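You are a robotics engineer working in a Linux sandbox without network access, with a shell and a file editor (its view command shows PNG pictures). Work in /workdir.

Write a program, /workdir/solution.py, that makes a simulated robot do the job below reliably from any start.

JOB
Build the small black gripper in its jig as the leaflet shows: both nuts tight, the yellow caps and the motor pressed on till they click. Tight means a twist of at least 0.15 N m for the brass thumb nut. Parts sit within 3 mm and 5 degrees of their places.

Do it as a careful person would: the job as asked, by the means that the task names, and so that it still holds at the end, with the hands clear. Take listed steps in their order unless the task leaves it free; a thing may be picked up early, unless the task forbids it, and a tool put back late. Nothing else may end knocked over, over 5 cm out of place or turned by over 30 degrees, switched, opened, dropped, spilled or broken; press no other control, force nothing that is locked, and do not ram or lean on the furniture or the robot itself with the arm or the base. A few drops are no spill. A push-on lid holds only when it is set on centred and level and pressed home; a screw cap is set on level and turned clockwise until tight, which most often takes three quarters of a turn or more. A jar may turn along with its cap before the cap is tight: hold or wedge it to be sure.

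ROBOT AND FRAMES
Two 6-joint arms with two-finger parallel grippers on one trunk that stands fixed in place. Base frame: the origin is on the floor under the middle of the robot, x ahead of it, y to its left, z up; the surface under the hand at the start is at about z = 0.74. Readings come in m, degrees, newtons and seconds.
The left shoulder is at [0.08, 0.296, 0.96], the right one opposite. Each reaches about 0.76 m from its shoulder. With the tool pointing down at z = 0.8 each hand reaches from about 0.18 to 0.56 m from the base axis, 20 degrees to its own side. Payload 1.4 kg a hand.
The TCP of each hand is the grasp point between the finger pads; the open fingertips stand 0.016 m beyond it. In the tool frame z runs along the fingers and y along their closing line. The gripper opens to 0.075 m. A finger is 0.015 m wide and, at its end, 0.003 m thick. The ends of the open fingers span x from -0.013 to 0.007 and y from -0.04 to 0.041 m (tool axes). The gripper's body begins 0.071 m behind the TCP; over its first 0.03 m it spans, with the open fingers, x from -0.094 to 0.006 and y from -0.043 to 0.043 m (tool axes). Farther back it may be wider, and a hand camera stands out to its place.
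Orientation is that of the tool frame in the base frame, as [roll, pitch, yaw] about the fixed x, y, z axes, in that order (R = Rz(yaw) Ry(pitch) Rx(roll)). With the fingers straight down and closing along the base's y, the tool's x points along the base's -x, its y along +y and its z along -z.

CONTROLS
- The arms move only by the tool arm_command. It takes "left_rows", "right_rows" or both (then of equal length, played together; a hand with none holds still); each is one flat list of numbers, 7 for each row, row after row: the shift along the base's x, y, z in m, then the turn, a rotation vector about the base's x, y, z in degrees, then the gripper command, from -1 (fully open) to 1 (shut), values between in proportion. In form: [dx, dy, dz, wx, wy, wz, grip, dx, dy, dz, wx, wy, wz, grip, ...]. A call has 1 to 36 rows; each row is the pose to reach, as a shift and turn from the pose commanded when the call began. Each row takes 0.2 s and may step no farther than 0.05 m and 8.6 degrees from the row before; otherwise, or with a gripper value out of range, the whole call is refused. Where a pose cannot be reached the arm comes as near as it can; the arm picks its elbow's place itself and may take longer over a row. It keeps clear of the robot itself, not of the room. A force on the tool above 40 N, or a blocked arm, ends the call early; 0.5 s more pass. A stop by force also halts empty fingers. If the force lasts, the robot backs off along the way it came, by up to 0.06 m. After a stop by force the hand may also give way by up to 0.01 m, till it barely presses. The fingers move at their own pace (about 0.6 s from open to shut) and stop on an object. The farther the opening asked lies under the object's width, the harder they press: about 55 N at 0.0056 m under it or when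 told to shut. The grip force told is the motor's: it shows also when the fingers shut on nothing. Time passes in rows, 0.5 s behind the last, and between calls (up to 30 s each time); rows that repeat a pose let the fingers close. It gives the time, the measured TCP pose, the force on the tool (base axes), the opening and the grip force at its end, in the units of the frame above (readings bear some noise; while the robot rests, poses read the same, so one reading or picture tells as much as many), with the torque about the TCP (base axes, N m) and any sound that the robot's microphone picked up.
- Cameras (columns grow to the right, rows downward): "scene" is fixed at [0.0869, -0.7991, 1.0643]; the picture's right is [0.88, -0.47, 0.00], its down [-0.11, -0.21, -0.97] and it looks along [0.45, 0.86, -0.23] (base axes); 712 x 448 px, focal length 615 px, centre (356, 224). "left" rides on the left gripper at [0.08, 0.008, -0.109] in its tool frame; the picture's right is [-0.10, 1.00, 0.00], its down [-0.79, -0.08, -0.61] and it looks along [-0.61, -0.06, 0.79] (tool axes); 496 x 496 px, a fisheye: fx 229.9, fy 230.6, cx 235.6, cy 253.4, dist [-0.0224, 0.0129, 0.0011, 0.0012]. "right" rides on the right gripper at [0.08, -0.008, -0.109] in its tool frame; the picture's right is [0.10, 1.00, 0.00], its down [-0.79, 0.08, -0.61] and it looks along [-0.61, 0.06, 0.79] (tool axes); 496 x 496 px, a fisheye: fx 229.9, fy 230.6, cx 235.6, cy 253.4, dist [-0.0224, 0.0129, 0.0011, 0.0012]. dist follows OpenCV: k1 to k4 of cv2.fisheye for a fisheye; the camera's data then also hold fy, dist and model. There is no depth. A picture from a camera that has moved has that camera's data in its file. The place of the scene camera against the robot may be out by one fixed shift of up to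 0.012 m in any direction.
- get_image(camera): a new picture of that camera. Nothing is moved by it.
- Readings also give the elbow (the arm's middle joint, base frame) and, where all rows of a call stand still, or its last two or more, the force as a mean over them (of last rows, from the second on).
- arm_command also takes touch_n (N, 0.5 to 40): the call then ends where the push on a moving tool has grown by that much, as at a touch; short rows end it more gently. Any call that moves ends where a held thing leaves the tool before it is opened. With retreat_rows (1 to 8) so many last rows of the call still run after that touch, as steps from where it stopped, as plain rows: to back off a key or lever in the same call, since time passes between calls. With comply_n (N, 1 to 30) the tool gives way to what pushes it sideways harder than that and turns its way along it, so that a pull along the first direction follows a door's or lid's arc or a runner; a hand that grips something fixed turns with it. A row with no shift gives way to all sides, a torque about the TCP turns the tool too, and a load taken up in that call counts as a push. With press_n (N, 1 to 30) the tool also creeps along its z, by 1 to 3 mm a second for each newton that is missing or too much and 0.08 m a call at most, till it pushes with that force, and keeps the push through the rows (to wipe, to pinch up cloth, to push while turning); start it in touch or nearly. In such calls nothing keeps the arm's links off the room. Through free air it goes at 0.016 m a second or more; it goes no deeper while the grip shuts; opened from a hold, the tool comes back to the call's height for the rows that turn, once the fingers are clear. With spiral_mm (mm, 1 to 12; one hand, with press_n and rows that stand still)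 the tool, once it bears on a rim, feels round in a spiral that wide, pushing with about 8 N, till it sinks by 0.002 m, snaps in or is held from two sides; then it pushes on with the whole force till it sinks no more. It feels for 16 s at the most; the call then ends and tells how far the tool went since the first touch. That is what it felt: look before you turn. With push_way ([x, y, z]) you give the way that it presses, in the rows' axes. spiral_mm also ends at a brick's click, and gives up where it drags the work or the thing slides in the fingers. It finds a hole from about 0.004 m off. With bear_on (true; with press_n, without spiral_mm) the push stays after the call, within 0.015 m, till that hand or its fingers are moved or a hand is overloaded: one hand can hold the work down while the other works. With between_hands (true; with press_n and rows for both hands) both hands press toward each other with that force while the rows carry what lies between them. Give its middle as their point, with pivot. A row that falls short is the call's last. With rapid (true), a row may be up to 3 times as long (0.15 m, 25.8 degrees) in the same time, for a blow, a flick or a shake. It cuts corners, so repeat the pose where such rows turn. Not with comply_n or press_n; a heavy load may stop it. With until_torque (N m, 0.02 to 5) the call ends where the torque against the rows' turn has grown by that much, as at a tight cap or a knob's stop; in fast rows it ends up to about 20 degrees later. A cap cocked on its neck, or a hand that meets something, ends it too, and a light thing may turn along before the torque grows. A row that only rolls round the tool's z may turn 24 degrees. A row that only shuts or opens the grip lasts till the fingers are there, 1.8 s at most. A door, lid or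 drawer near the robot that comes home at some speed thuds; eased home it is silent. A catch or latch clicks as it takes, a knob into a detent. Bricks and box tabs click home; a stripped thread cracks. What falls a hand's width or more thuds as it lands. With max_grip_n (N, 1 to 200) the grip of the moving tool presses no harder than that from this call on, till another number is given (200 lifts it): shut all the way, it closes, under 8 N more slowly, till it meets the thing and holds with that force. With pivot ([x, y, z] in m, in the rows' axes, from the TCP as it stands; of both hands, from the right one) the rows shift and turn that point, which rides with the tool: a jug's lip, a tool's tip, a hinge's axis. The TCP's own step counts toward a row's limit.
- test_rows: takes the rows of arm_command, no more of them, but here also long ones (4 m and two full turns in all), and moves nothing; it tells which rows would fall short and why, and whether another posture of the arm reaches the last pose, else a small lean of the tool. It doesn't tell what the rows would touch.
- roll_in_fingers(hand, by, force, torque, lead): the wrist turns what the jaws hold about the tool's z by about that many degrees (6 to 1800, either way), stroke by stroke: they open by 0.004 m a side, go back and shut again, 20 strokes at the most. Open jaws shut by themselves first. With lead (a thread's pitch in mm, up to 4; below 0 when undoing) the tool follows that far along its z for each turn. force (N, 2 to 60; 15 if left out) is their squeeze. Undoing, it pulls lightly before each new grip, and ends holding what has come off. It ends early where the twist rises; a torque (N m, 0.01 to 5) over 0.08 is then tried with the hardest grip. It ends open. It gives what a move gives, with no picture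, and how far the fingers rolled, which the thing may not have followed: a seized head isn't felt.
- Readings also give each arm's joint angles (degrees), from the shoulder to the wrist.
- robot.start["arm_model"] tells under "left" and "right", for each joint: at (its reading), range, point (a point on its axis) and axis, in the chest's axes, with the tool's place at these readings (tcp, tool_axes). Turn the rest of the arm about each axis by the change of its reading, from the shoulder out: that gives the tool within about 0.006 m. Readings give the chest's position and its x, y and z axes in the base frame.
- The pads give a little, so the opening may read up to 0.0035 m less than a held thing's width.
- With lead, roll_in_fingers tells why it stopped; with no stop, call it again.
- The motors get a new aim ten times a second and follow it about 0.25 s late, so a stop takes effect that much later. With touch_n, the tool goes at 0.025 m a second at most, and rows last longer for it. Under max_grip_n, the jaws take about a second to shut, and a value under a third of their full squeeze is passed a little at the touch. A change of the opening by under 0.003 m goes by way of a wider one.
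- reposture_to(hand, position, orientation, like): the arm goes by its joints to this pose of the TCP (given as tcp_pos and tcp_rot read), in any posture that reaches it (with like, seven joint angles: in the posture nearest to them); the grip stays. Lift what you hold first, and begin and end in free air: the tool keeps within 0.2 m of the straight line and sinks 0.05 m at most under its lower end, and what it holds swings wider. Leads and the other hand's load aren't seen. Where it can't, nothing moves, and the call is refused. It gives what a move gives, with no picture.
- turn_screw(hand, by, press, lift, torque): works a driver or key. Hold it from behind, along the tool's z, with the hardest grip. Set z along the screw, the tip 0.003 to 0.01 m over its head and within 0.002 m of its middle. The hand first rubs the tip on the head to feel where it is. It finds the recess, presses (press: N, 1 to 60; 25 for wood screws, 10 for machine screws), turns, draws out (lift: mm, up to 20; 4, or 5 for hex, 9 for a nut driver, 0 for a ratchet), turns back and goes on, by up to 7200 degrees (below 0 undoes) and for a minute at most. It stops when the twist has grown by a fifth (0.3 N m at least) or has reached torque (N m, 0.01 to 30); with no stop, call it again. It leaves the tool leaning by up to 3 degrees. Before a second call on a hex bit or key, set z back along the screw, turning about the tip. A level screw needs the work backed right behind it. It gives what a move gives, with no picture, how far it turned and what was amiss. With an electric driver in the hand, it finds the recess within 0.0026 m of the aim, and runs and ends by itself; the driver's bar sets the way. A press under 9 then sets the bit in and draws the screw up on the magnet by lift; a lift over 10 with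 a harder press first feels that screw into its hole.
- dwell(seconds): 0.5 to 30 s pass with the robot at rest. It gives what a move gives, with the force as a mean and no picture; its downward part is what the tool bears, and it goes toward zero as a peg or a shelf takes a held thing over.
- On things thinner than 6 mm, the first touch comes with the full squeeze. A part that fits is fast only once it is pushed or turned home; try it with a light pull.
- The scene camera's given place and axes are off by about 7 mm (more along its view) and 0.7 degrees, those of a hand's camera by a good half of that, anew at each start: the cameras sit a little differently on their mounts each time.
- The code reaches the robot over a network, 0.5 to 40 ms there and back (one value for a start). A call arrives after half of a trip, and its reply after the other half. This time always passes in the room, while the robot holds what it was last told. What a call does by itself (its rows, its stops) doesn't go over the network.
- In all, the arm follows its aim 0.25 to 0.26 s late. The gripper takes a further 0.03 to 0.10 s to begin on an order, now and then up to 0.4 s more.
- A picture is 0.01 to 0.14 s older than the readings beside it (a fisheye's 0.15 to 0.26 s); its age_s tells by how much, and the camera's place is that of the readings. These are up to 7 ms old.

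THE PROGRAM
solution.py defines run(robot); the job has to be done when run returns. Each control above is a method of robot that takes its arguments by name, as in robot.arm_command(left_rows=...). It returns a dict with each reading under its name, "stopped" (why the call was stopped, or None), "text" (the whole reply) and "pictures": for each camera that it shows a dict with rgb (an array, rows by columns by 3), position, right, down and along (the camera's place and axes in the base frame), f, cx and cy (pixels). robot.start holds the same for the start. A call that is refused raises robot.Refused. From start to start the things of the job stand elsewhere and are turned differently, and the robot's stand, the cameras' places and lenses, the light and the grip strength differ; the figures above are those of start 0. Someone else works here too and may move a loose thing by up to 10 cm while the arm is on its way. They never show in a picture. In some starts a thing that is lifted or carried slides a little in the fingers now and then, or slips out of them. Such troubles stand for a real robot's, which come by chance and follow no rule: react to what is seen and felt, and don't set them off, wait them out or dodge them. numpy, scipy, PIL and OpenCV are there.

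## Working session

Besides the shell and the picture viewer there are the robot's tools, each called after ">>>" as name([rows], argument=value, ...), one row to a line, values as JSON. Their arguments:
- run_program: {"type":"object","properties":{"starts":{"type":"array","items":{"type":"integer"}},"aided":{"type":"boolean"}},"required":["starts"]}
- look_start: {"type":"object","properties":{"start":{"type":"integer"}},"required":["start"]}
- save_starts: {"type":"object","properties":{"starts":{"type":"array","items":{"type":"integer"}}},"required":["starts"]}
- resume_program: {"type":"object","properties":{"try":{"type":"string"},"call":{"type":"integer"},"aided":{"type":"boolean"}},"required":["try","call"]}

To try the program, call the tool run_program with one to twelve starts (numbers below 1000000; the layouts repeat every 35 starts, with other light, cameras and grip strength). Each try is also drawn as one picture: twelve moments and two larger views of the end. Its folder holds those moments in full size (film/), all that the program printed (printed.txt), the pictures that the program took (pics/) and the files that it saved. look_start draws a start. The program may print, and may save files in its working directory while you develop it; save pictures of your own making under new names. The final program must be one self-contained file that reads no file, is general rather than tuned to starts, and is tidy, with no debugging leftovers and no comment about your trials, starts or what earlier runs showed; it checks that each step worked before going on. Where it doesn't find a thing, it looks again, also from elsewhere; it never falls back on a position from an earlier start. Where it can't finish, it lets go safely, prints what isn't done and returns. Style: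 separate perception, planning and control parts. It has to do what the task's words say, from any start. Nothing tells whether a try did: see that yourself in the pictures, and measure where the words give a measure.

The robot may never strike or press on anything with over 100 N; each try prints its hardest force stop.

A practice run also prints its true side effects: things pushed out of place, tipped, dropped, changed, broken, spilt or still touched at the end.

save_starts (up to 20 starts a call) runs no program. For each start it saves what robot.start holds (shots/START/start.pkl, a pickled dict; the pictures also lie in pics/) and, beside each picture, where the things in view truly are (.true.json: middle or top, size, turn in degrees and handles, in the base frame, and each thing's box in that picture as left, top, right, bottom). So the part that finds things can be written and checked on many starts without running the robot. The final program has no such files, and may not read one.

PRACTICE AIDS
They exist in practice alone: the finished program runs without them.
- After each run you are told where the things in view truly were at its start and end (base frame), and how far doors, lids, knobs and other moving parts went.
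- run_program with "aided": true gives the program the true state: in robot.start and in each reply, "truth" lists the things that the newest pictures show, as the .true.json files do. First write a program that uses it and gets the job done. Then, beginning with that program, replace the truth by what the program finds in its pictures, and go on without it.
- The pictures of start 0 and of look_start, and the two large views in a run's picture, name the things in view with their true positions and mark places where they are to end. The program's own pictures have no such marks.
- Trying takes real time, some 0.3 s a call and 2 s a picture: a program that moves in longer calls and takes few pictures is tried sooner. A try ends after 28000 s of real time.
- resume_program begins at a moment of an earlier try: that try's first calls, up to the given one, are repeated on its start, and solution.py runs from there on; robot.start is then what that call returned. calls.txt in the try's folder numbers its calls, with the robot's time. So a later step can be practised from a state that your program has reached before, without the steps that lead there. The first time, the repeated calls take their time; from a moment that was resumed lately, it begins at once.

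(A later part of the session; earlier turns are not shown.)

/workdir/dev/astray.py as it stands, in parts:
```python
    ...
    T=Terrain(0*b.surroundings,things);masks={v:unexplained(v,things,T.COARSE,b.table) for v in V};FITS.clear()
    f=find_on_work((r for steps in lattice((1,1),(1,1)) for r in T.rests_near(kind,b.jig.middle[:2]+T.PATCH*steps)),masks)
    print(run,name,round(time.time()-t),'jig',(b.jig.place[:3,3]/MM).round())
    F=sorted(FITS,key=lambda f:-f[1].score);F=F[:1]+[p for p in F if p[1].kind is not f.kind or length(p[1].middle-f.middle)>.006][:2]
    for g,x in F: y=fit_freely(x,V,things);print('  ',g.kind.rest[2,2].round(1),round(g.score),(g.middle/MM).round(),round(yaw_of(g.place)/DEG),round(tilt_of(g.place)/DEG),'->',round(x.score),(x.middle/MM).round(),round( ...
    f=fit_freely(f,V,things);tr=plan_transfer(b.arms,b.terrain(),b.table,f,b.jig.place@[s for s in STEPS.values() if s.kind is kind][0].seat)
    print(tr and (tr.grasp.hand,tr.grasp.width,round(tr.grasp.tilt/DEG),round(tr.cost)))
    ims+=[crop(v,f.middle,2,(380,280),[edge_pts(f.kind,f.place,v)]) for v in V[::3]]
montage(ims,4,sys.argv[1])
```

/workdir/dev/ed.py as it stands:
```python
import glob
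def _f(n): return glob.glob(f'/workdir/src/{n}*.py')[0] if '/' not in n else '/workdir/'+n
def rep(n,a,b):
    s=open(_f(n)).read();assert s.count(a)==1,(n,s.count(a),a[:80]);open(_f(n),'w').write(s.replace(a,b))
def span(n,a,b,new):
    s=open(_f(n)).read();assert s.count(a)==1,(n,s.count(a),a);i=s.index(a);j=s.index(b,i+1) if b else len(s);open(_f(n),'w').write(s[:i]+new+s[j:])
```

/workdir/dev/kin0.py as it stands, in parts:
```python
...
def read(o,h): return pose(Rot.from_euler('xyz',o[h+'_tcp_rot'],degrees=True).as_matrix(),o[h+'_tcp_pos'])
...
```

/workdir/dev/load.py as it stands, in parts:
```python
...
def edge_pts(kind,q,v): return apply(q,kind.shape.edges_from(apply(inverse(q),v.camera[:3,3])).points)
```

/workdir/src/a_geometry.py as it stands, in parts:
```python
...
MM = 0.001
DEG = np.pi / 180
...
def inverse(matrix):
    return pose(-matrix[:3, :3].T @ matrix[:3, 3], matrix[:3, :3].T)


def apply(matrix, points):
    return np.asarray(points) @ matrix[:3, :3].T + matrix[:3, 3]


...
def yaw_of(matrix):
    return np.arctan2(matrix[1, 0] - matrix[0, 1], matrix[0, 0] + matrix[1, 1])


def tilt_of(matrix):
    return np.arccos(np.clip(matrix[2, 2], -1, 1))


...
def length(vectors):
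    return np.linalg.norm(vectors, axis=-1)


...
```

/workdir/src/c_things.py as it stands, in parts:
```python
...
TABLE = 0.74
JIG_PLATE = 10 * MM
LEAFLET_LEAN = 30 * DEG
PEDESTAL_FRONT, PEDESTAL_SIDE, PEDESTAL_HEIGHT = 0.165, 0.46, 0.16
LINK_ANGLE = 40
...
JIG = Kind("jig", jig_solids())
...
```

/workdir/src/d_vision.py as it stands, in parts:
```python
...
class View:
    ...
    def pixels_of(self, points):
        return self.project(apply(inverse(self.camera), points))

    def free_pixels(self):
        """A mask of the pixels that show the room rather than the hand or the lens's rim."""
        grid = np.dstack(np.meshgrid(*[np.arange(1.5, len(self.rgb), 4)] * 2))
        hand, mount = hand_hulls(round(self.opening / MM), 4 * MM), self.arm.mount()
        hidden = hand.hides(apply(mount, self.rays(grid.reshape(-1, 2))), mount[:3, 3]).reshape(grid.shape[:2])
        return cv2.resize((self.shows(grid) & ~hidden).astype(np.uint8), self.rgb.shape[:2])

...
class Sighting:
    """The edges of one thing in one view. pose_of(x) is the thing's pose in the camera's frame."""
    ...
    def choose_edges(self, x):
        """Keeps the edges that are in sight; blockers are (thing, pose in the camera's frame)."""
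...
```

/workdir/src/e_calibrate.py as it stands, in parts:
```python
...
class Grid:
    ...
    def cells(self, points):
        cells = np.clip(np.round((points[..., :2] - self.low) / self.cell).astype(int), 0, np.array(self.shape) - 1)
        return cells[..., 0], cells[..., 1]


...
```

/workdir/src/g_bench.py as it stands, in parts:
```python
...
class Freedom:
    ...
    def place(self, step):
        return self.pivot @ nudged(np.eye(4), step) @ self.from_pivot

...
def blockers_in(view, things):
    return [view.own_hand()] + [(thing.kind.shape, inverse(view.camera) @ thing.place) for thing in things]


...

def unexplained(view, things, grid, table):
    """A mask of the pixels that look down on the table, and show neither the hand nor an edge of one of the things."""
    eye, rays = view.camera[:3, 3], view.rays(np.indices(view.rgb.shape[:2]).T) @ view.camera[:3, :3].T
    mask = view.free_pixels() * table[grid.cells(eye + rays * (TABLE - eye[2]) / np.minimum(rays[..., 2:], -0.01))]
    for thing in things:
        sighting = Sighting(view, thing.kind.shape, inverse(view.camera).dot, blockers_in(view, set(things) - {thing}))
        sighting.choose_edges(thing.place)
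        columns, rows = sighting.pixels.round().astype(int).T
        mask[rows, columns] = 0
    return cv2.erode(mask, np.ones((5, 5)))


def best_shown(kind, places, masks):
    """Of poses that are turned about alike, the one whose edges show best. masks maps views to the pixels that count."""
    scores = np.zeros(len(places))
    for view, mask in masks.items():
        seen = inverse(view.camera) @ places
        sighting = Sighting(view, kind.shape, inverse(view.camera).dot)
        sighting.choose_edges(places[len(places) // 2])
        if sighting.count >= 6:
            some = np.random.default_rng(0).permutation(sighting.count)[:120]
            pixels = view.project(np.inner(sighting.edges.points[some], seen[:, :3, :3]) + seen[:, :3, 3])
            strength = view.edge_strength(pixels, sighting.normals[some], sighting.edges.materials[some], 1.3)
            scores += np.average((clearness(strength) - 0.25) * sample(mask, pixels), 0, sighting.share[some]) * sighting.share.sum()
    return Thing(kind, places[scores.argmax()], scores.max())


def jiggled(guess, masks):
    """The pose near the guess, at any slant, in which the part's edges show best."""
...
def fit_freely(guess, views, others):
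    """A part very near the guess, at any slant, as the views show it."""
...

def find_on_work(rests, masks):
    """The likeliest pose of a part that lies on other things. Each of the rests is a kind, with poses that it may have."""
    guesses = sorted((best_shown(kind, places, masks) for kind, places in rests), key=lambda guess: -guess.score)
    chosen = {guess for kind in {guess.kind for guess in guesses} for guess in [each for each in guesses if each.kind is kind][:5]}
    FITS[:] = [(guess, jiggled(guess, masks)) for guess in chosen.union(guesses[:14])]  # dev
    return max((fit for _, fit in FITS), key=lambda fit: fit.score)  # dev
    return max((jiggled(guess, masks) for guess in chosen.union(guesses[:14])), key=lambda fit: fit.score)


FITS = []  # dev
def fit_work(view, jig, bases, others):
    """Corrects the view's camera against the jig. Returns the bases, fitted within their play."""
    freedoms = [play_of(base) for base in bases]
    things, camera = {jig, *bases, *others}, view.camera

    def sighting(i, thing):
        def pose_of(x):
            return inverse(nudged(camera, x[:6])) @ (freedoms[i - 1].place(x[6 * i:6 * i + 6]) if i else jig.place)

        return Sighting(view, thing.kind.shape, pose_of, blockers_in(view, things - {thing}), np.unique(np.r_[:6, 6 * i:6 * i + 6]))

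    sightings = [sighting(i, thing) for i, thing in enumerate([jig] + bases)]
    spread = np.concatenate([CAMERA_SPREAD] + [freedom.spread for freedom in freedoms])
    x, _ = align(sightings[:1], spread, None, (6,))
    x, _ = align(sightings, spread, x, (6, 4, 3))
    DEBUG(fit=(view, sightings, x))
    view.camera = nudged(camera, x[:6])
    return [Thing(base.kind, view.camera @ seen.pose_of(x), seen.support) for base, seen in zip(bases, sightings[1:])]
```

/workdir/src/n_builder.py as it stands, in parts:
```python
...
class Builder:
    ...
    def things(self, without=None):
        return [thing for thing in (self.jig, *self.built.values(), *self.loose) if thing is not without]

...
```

View /tmp/a.png

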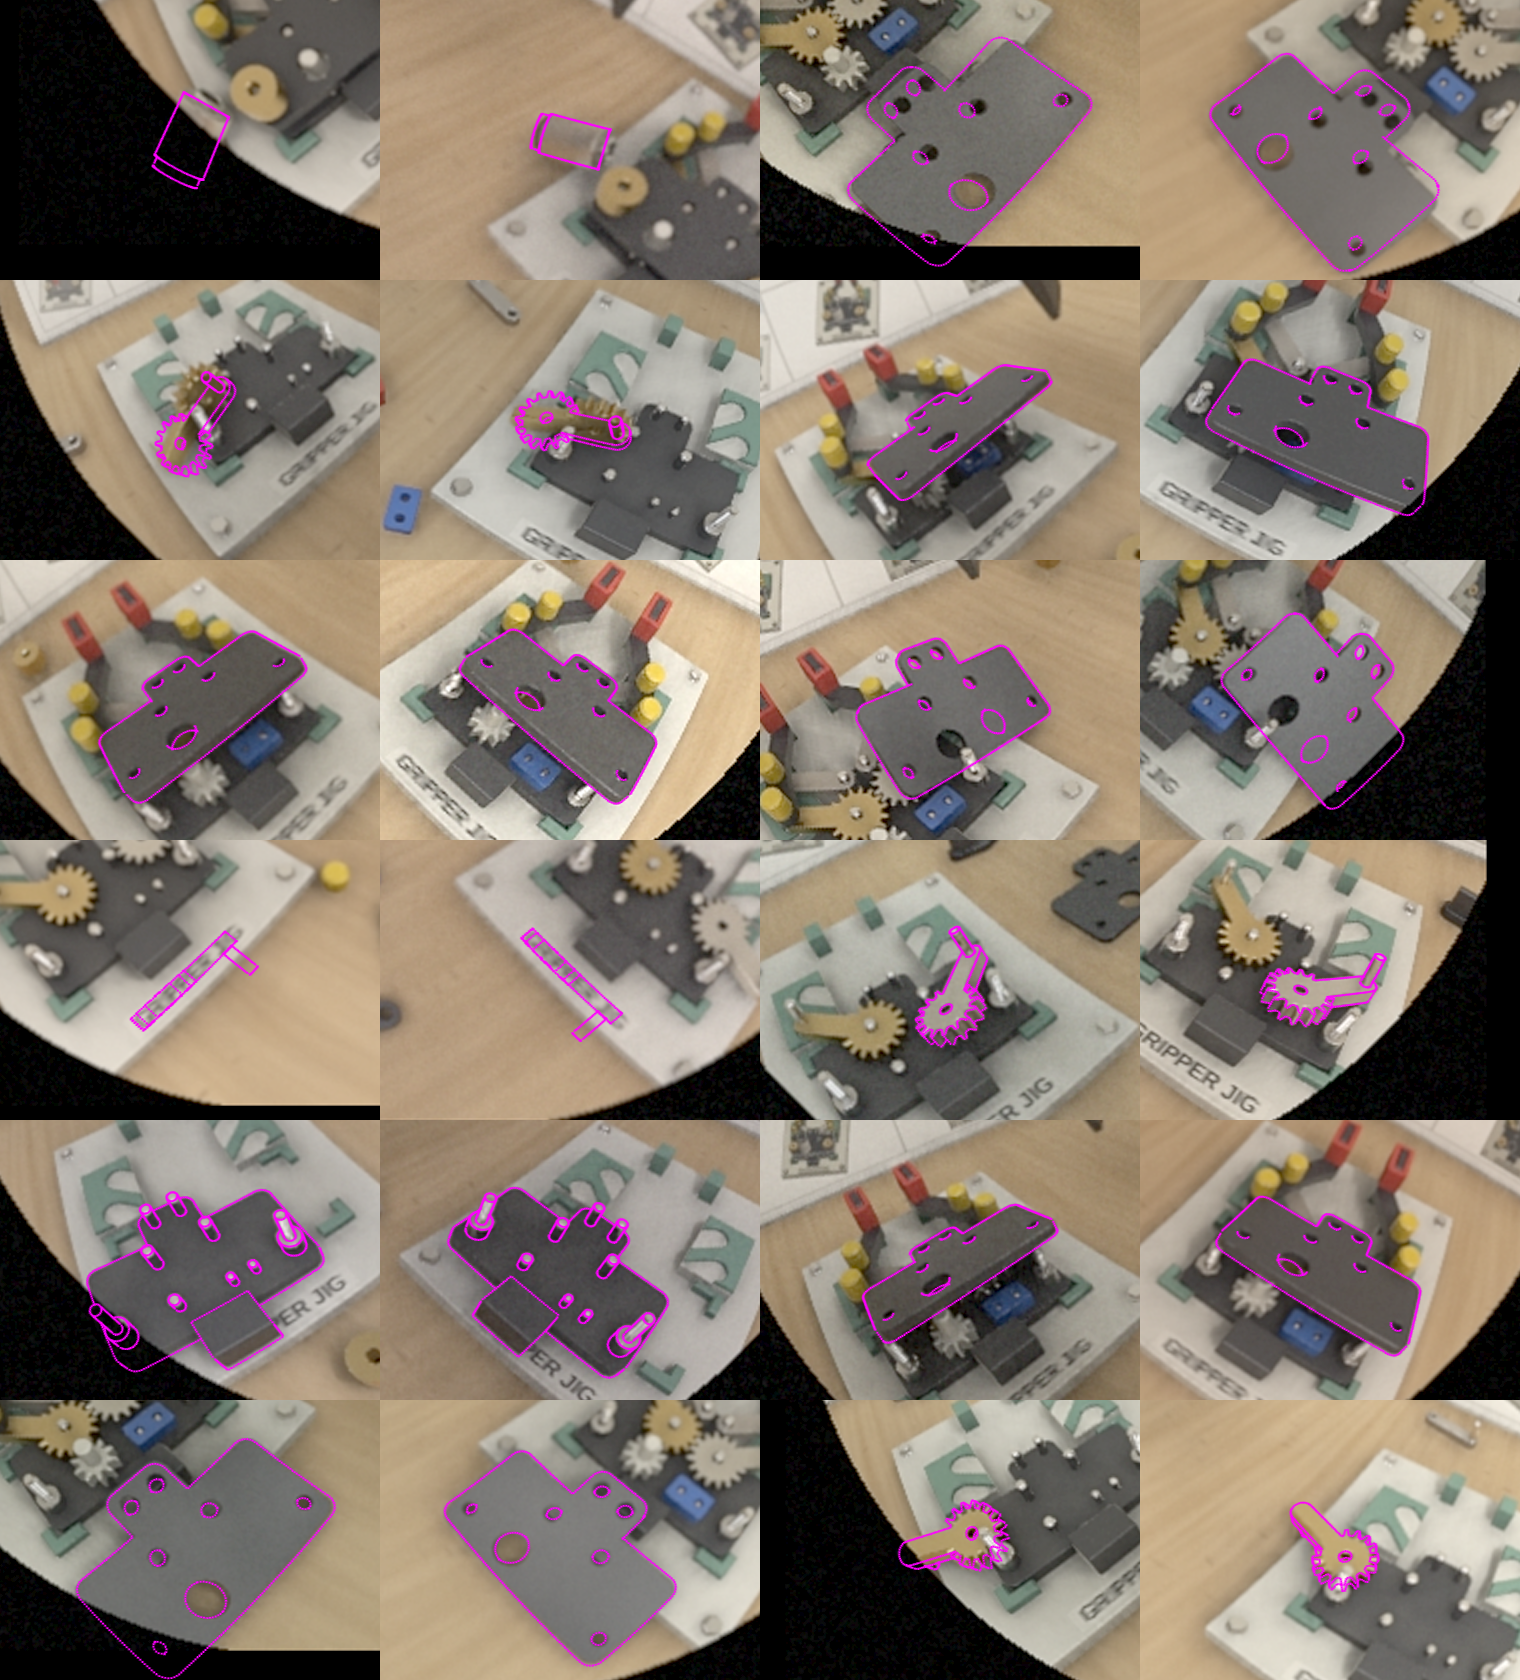

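```bash
cd /workdir; python - <<'E'
exec(open('dev/ed.py').read())
span('g_bench','def unexplained','def best_shown','''def unexplained(view, things, grid, table):
    """A mask of the pixels that look down on the table, and show neither the hand, an edge of a thing nor the jig's lettering."""
    eye, rays = view.camera[:3, 3], view.rays(np.indices(view.rgb.shape[:2]).T) @ view.camera[:3, :3].T
    mask = view.free_pixels() * table[grid.cells(eye + rays * (TABLE - eye[2]) / np.minimum(rays[..., 2:], -0.01))]
    for thing in things:
        sighting = Sighting(view, thing.kind.shape, inverse(view.camera).dot, blockers_in(view, set(things) - {thing}))
        sighting.choose_edges(thing.place)
        columns, rows = sighting.pixels.round().astype(int).T
        mask[rows, columns] = 0
        if thing.kind is JIG:
            cv2.fillConvexPoly(mask, view.pixels_of(apply(thing.place, JIG_LETTERING)).astype(np.int32), 0)
    return cv2.erode(mask, np.ones((5, 5)))


''')
span('g_bench','def find_on_work','def fit_work','''def best_fit(guesses, masks, things):
    """The likeliest of the fits that start from the guesses."""
    def likelihood(fit):
        return best_shown(fit.kind, fit.place[None], masks).score * fit.score ** 2 * (1.25 if fit.kind is fit.kind.upright else 1)

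    FITS[:] = [(guess, fit, likelihood(fit)) for guess in guesses for fit in [fit_freely(jiggled(guess, masks), masks, things)]]  # dev
    return max(FITS, key=lambda fit: fit[2])[1]  # dev
    return max((fit_freely(jiggled(guess, masks), masks, things) for guess in guesses), key=likelihood)


def find_on_work(rests, masks, things):
    """The likeliest pose of a part that lies on the things. Each of the rests is a kind, with poses that it may have."""
    guesses = sorted((best_shown(kind, places, masks) for kind, places in rests), key=lambda guess: -guess.score)
    kinds = [guess.kind for guess in guesses]
    return best_fit([guess for rank, guess in enumerate(guesses) if rank < 16 or kinds[:rank].count(guess.kind) < 8], masks, things)


FITS = []  # dev
''')
rep('c_things','JIG_PLATE = 10 * MM\n','JIG_PLATE = 10 * MM\nJIG_LETTERING = np.array([(-42, -76, 0), (42, -76, 0), (42, -66, 0), (-42, -66, 0)]) * MM\n')
s=open('dev/astray.py').read()
i=s.index('    F=sorted');j=s.index('tr=plan_transfer')
s=s[:i]+'''    F=sorted(FITS,key=lambda f:-f[2]);F=F[:1]+[p for p in F if p[1].kind is not f.kind or length(p[1].middle-f.middle)>.006][:1]
    for g,x,l in F: print('  ',g.kind.rest[2,2].round(1),round(l),(x.middle/MM).round(),round(yaw_of(x.place)/DEG),round(tilt_of(x.place)/DEG),round(x.score,2))
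    '''+s[j:]
s=s.replace('T.PATCH*steps)),masks)','T.PATCH*steps)),masks,things)').replace('[edge_pts(f.kind,f.place,v)]','[edge_pts(f.kind,f.place,v),apply(b.jig.place,np.linspace(JIG_LETTERING,np.roll(JIG_LETTERING,1,0),30).reshape(-1,3))]')
open('dev/astray.py','w').write(s)
E
export OMP_NUM_THREADS=1 OPENBLAS_NUM_THREADS=1; (timeout 570 python dev/astray.py /tmp/a.png 141co 140mo 149br 154co > /tmp/o1 &  timeout 570 python dev/astray.py /tmp/b.png 159co 65co 67br 140st >/tmp/o2; wait); cat /tmp/o1 /tmp/o2; python -c "
import cv2,numpy as np;cv2.imwrite('/tmp/a.png',np.vstack([cv2.imread('/tmp/a.png'),cv2.imread('/tmp/b.png')]))"
```

```text
034_start140 motor 22 jig [479. -14. 750.]
   0.0 52 [472.  82. 759.] 94 38 0.67
   0.0 19 [477.  88. 750.] 120 3 0.4
('left', 0.026600000000000002, 30, 6)
034_start141 cover 82 jig [476. -16. 750.]
   1.0 6 [387. -14. 755.] -91 16 0.29
   1.0 5 [386.  -7. 759.] -92 19 0.25
('left', 0.054, 10, 2)
034_start149 brass gear link 89 jig [ 538. -114.  750.]
   0.0 44 [533. -63. 772.] 11 11 0.55
   -0.5 42 [526. -64. 770.] 17 41 0.55
('right', 0.0345, 17, 11)
034_start154 cover 88 jig [473.  -9. 750.]
   1.0 26 [483. -77. 778.] -96 37 0.44
   -1.0 21 [484. -77. 778.] 84 37 0.44
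('right', 0.034, 10, 3)
034_start140 steel gear link 91 jig [479. -14. 750.]
   1.0 62 [472. -66. 770.] -108 2 0.52
   1.0 24 [491. -45. 770.] 26 1 0.37
('right', 0.0345, 10, 3)
034_start159 cover 88 jig [529. -76. 750.]
   1.0 6 [534. -85. 778.] -93 16 0.3
   -1.0 3 [534. -85. 778.] 87 16 0.28
('right', 0.054, 50, 3)
034_start65 cover 85 jig [489. -26. 750.]
   1.0 7 [404. -20. 763.] -90 26 0.28
   1.0 7 [404. -11. 763.] -91 26 0.25
('right', 0.054, 10, 2)
034_start67 brass gear link 89 jig [540. -47. 750.]
   -1.0 59 [539.  20. 761.] 63 19 0.64
   1.0 30 [537.  22. 768.] 72 11 0.42
('left', 0.0345, -10, 4)
```

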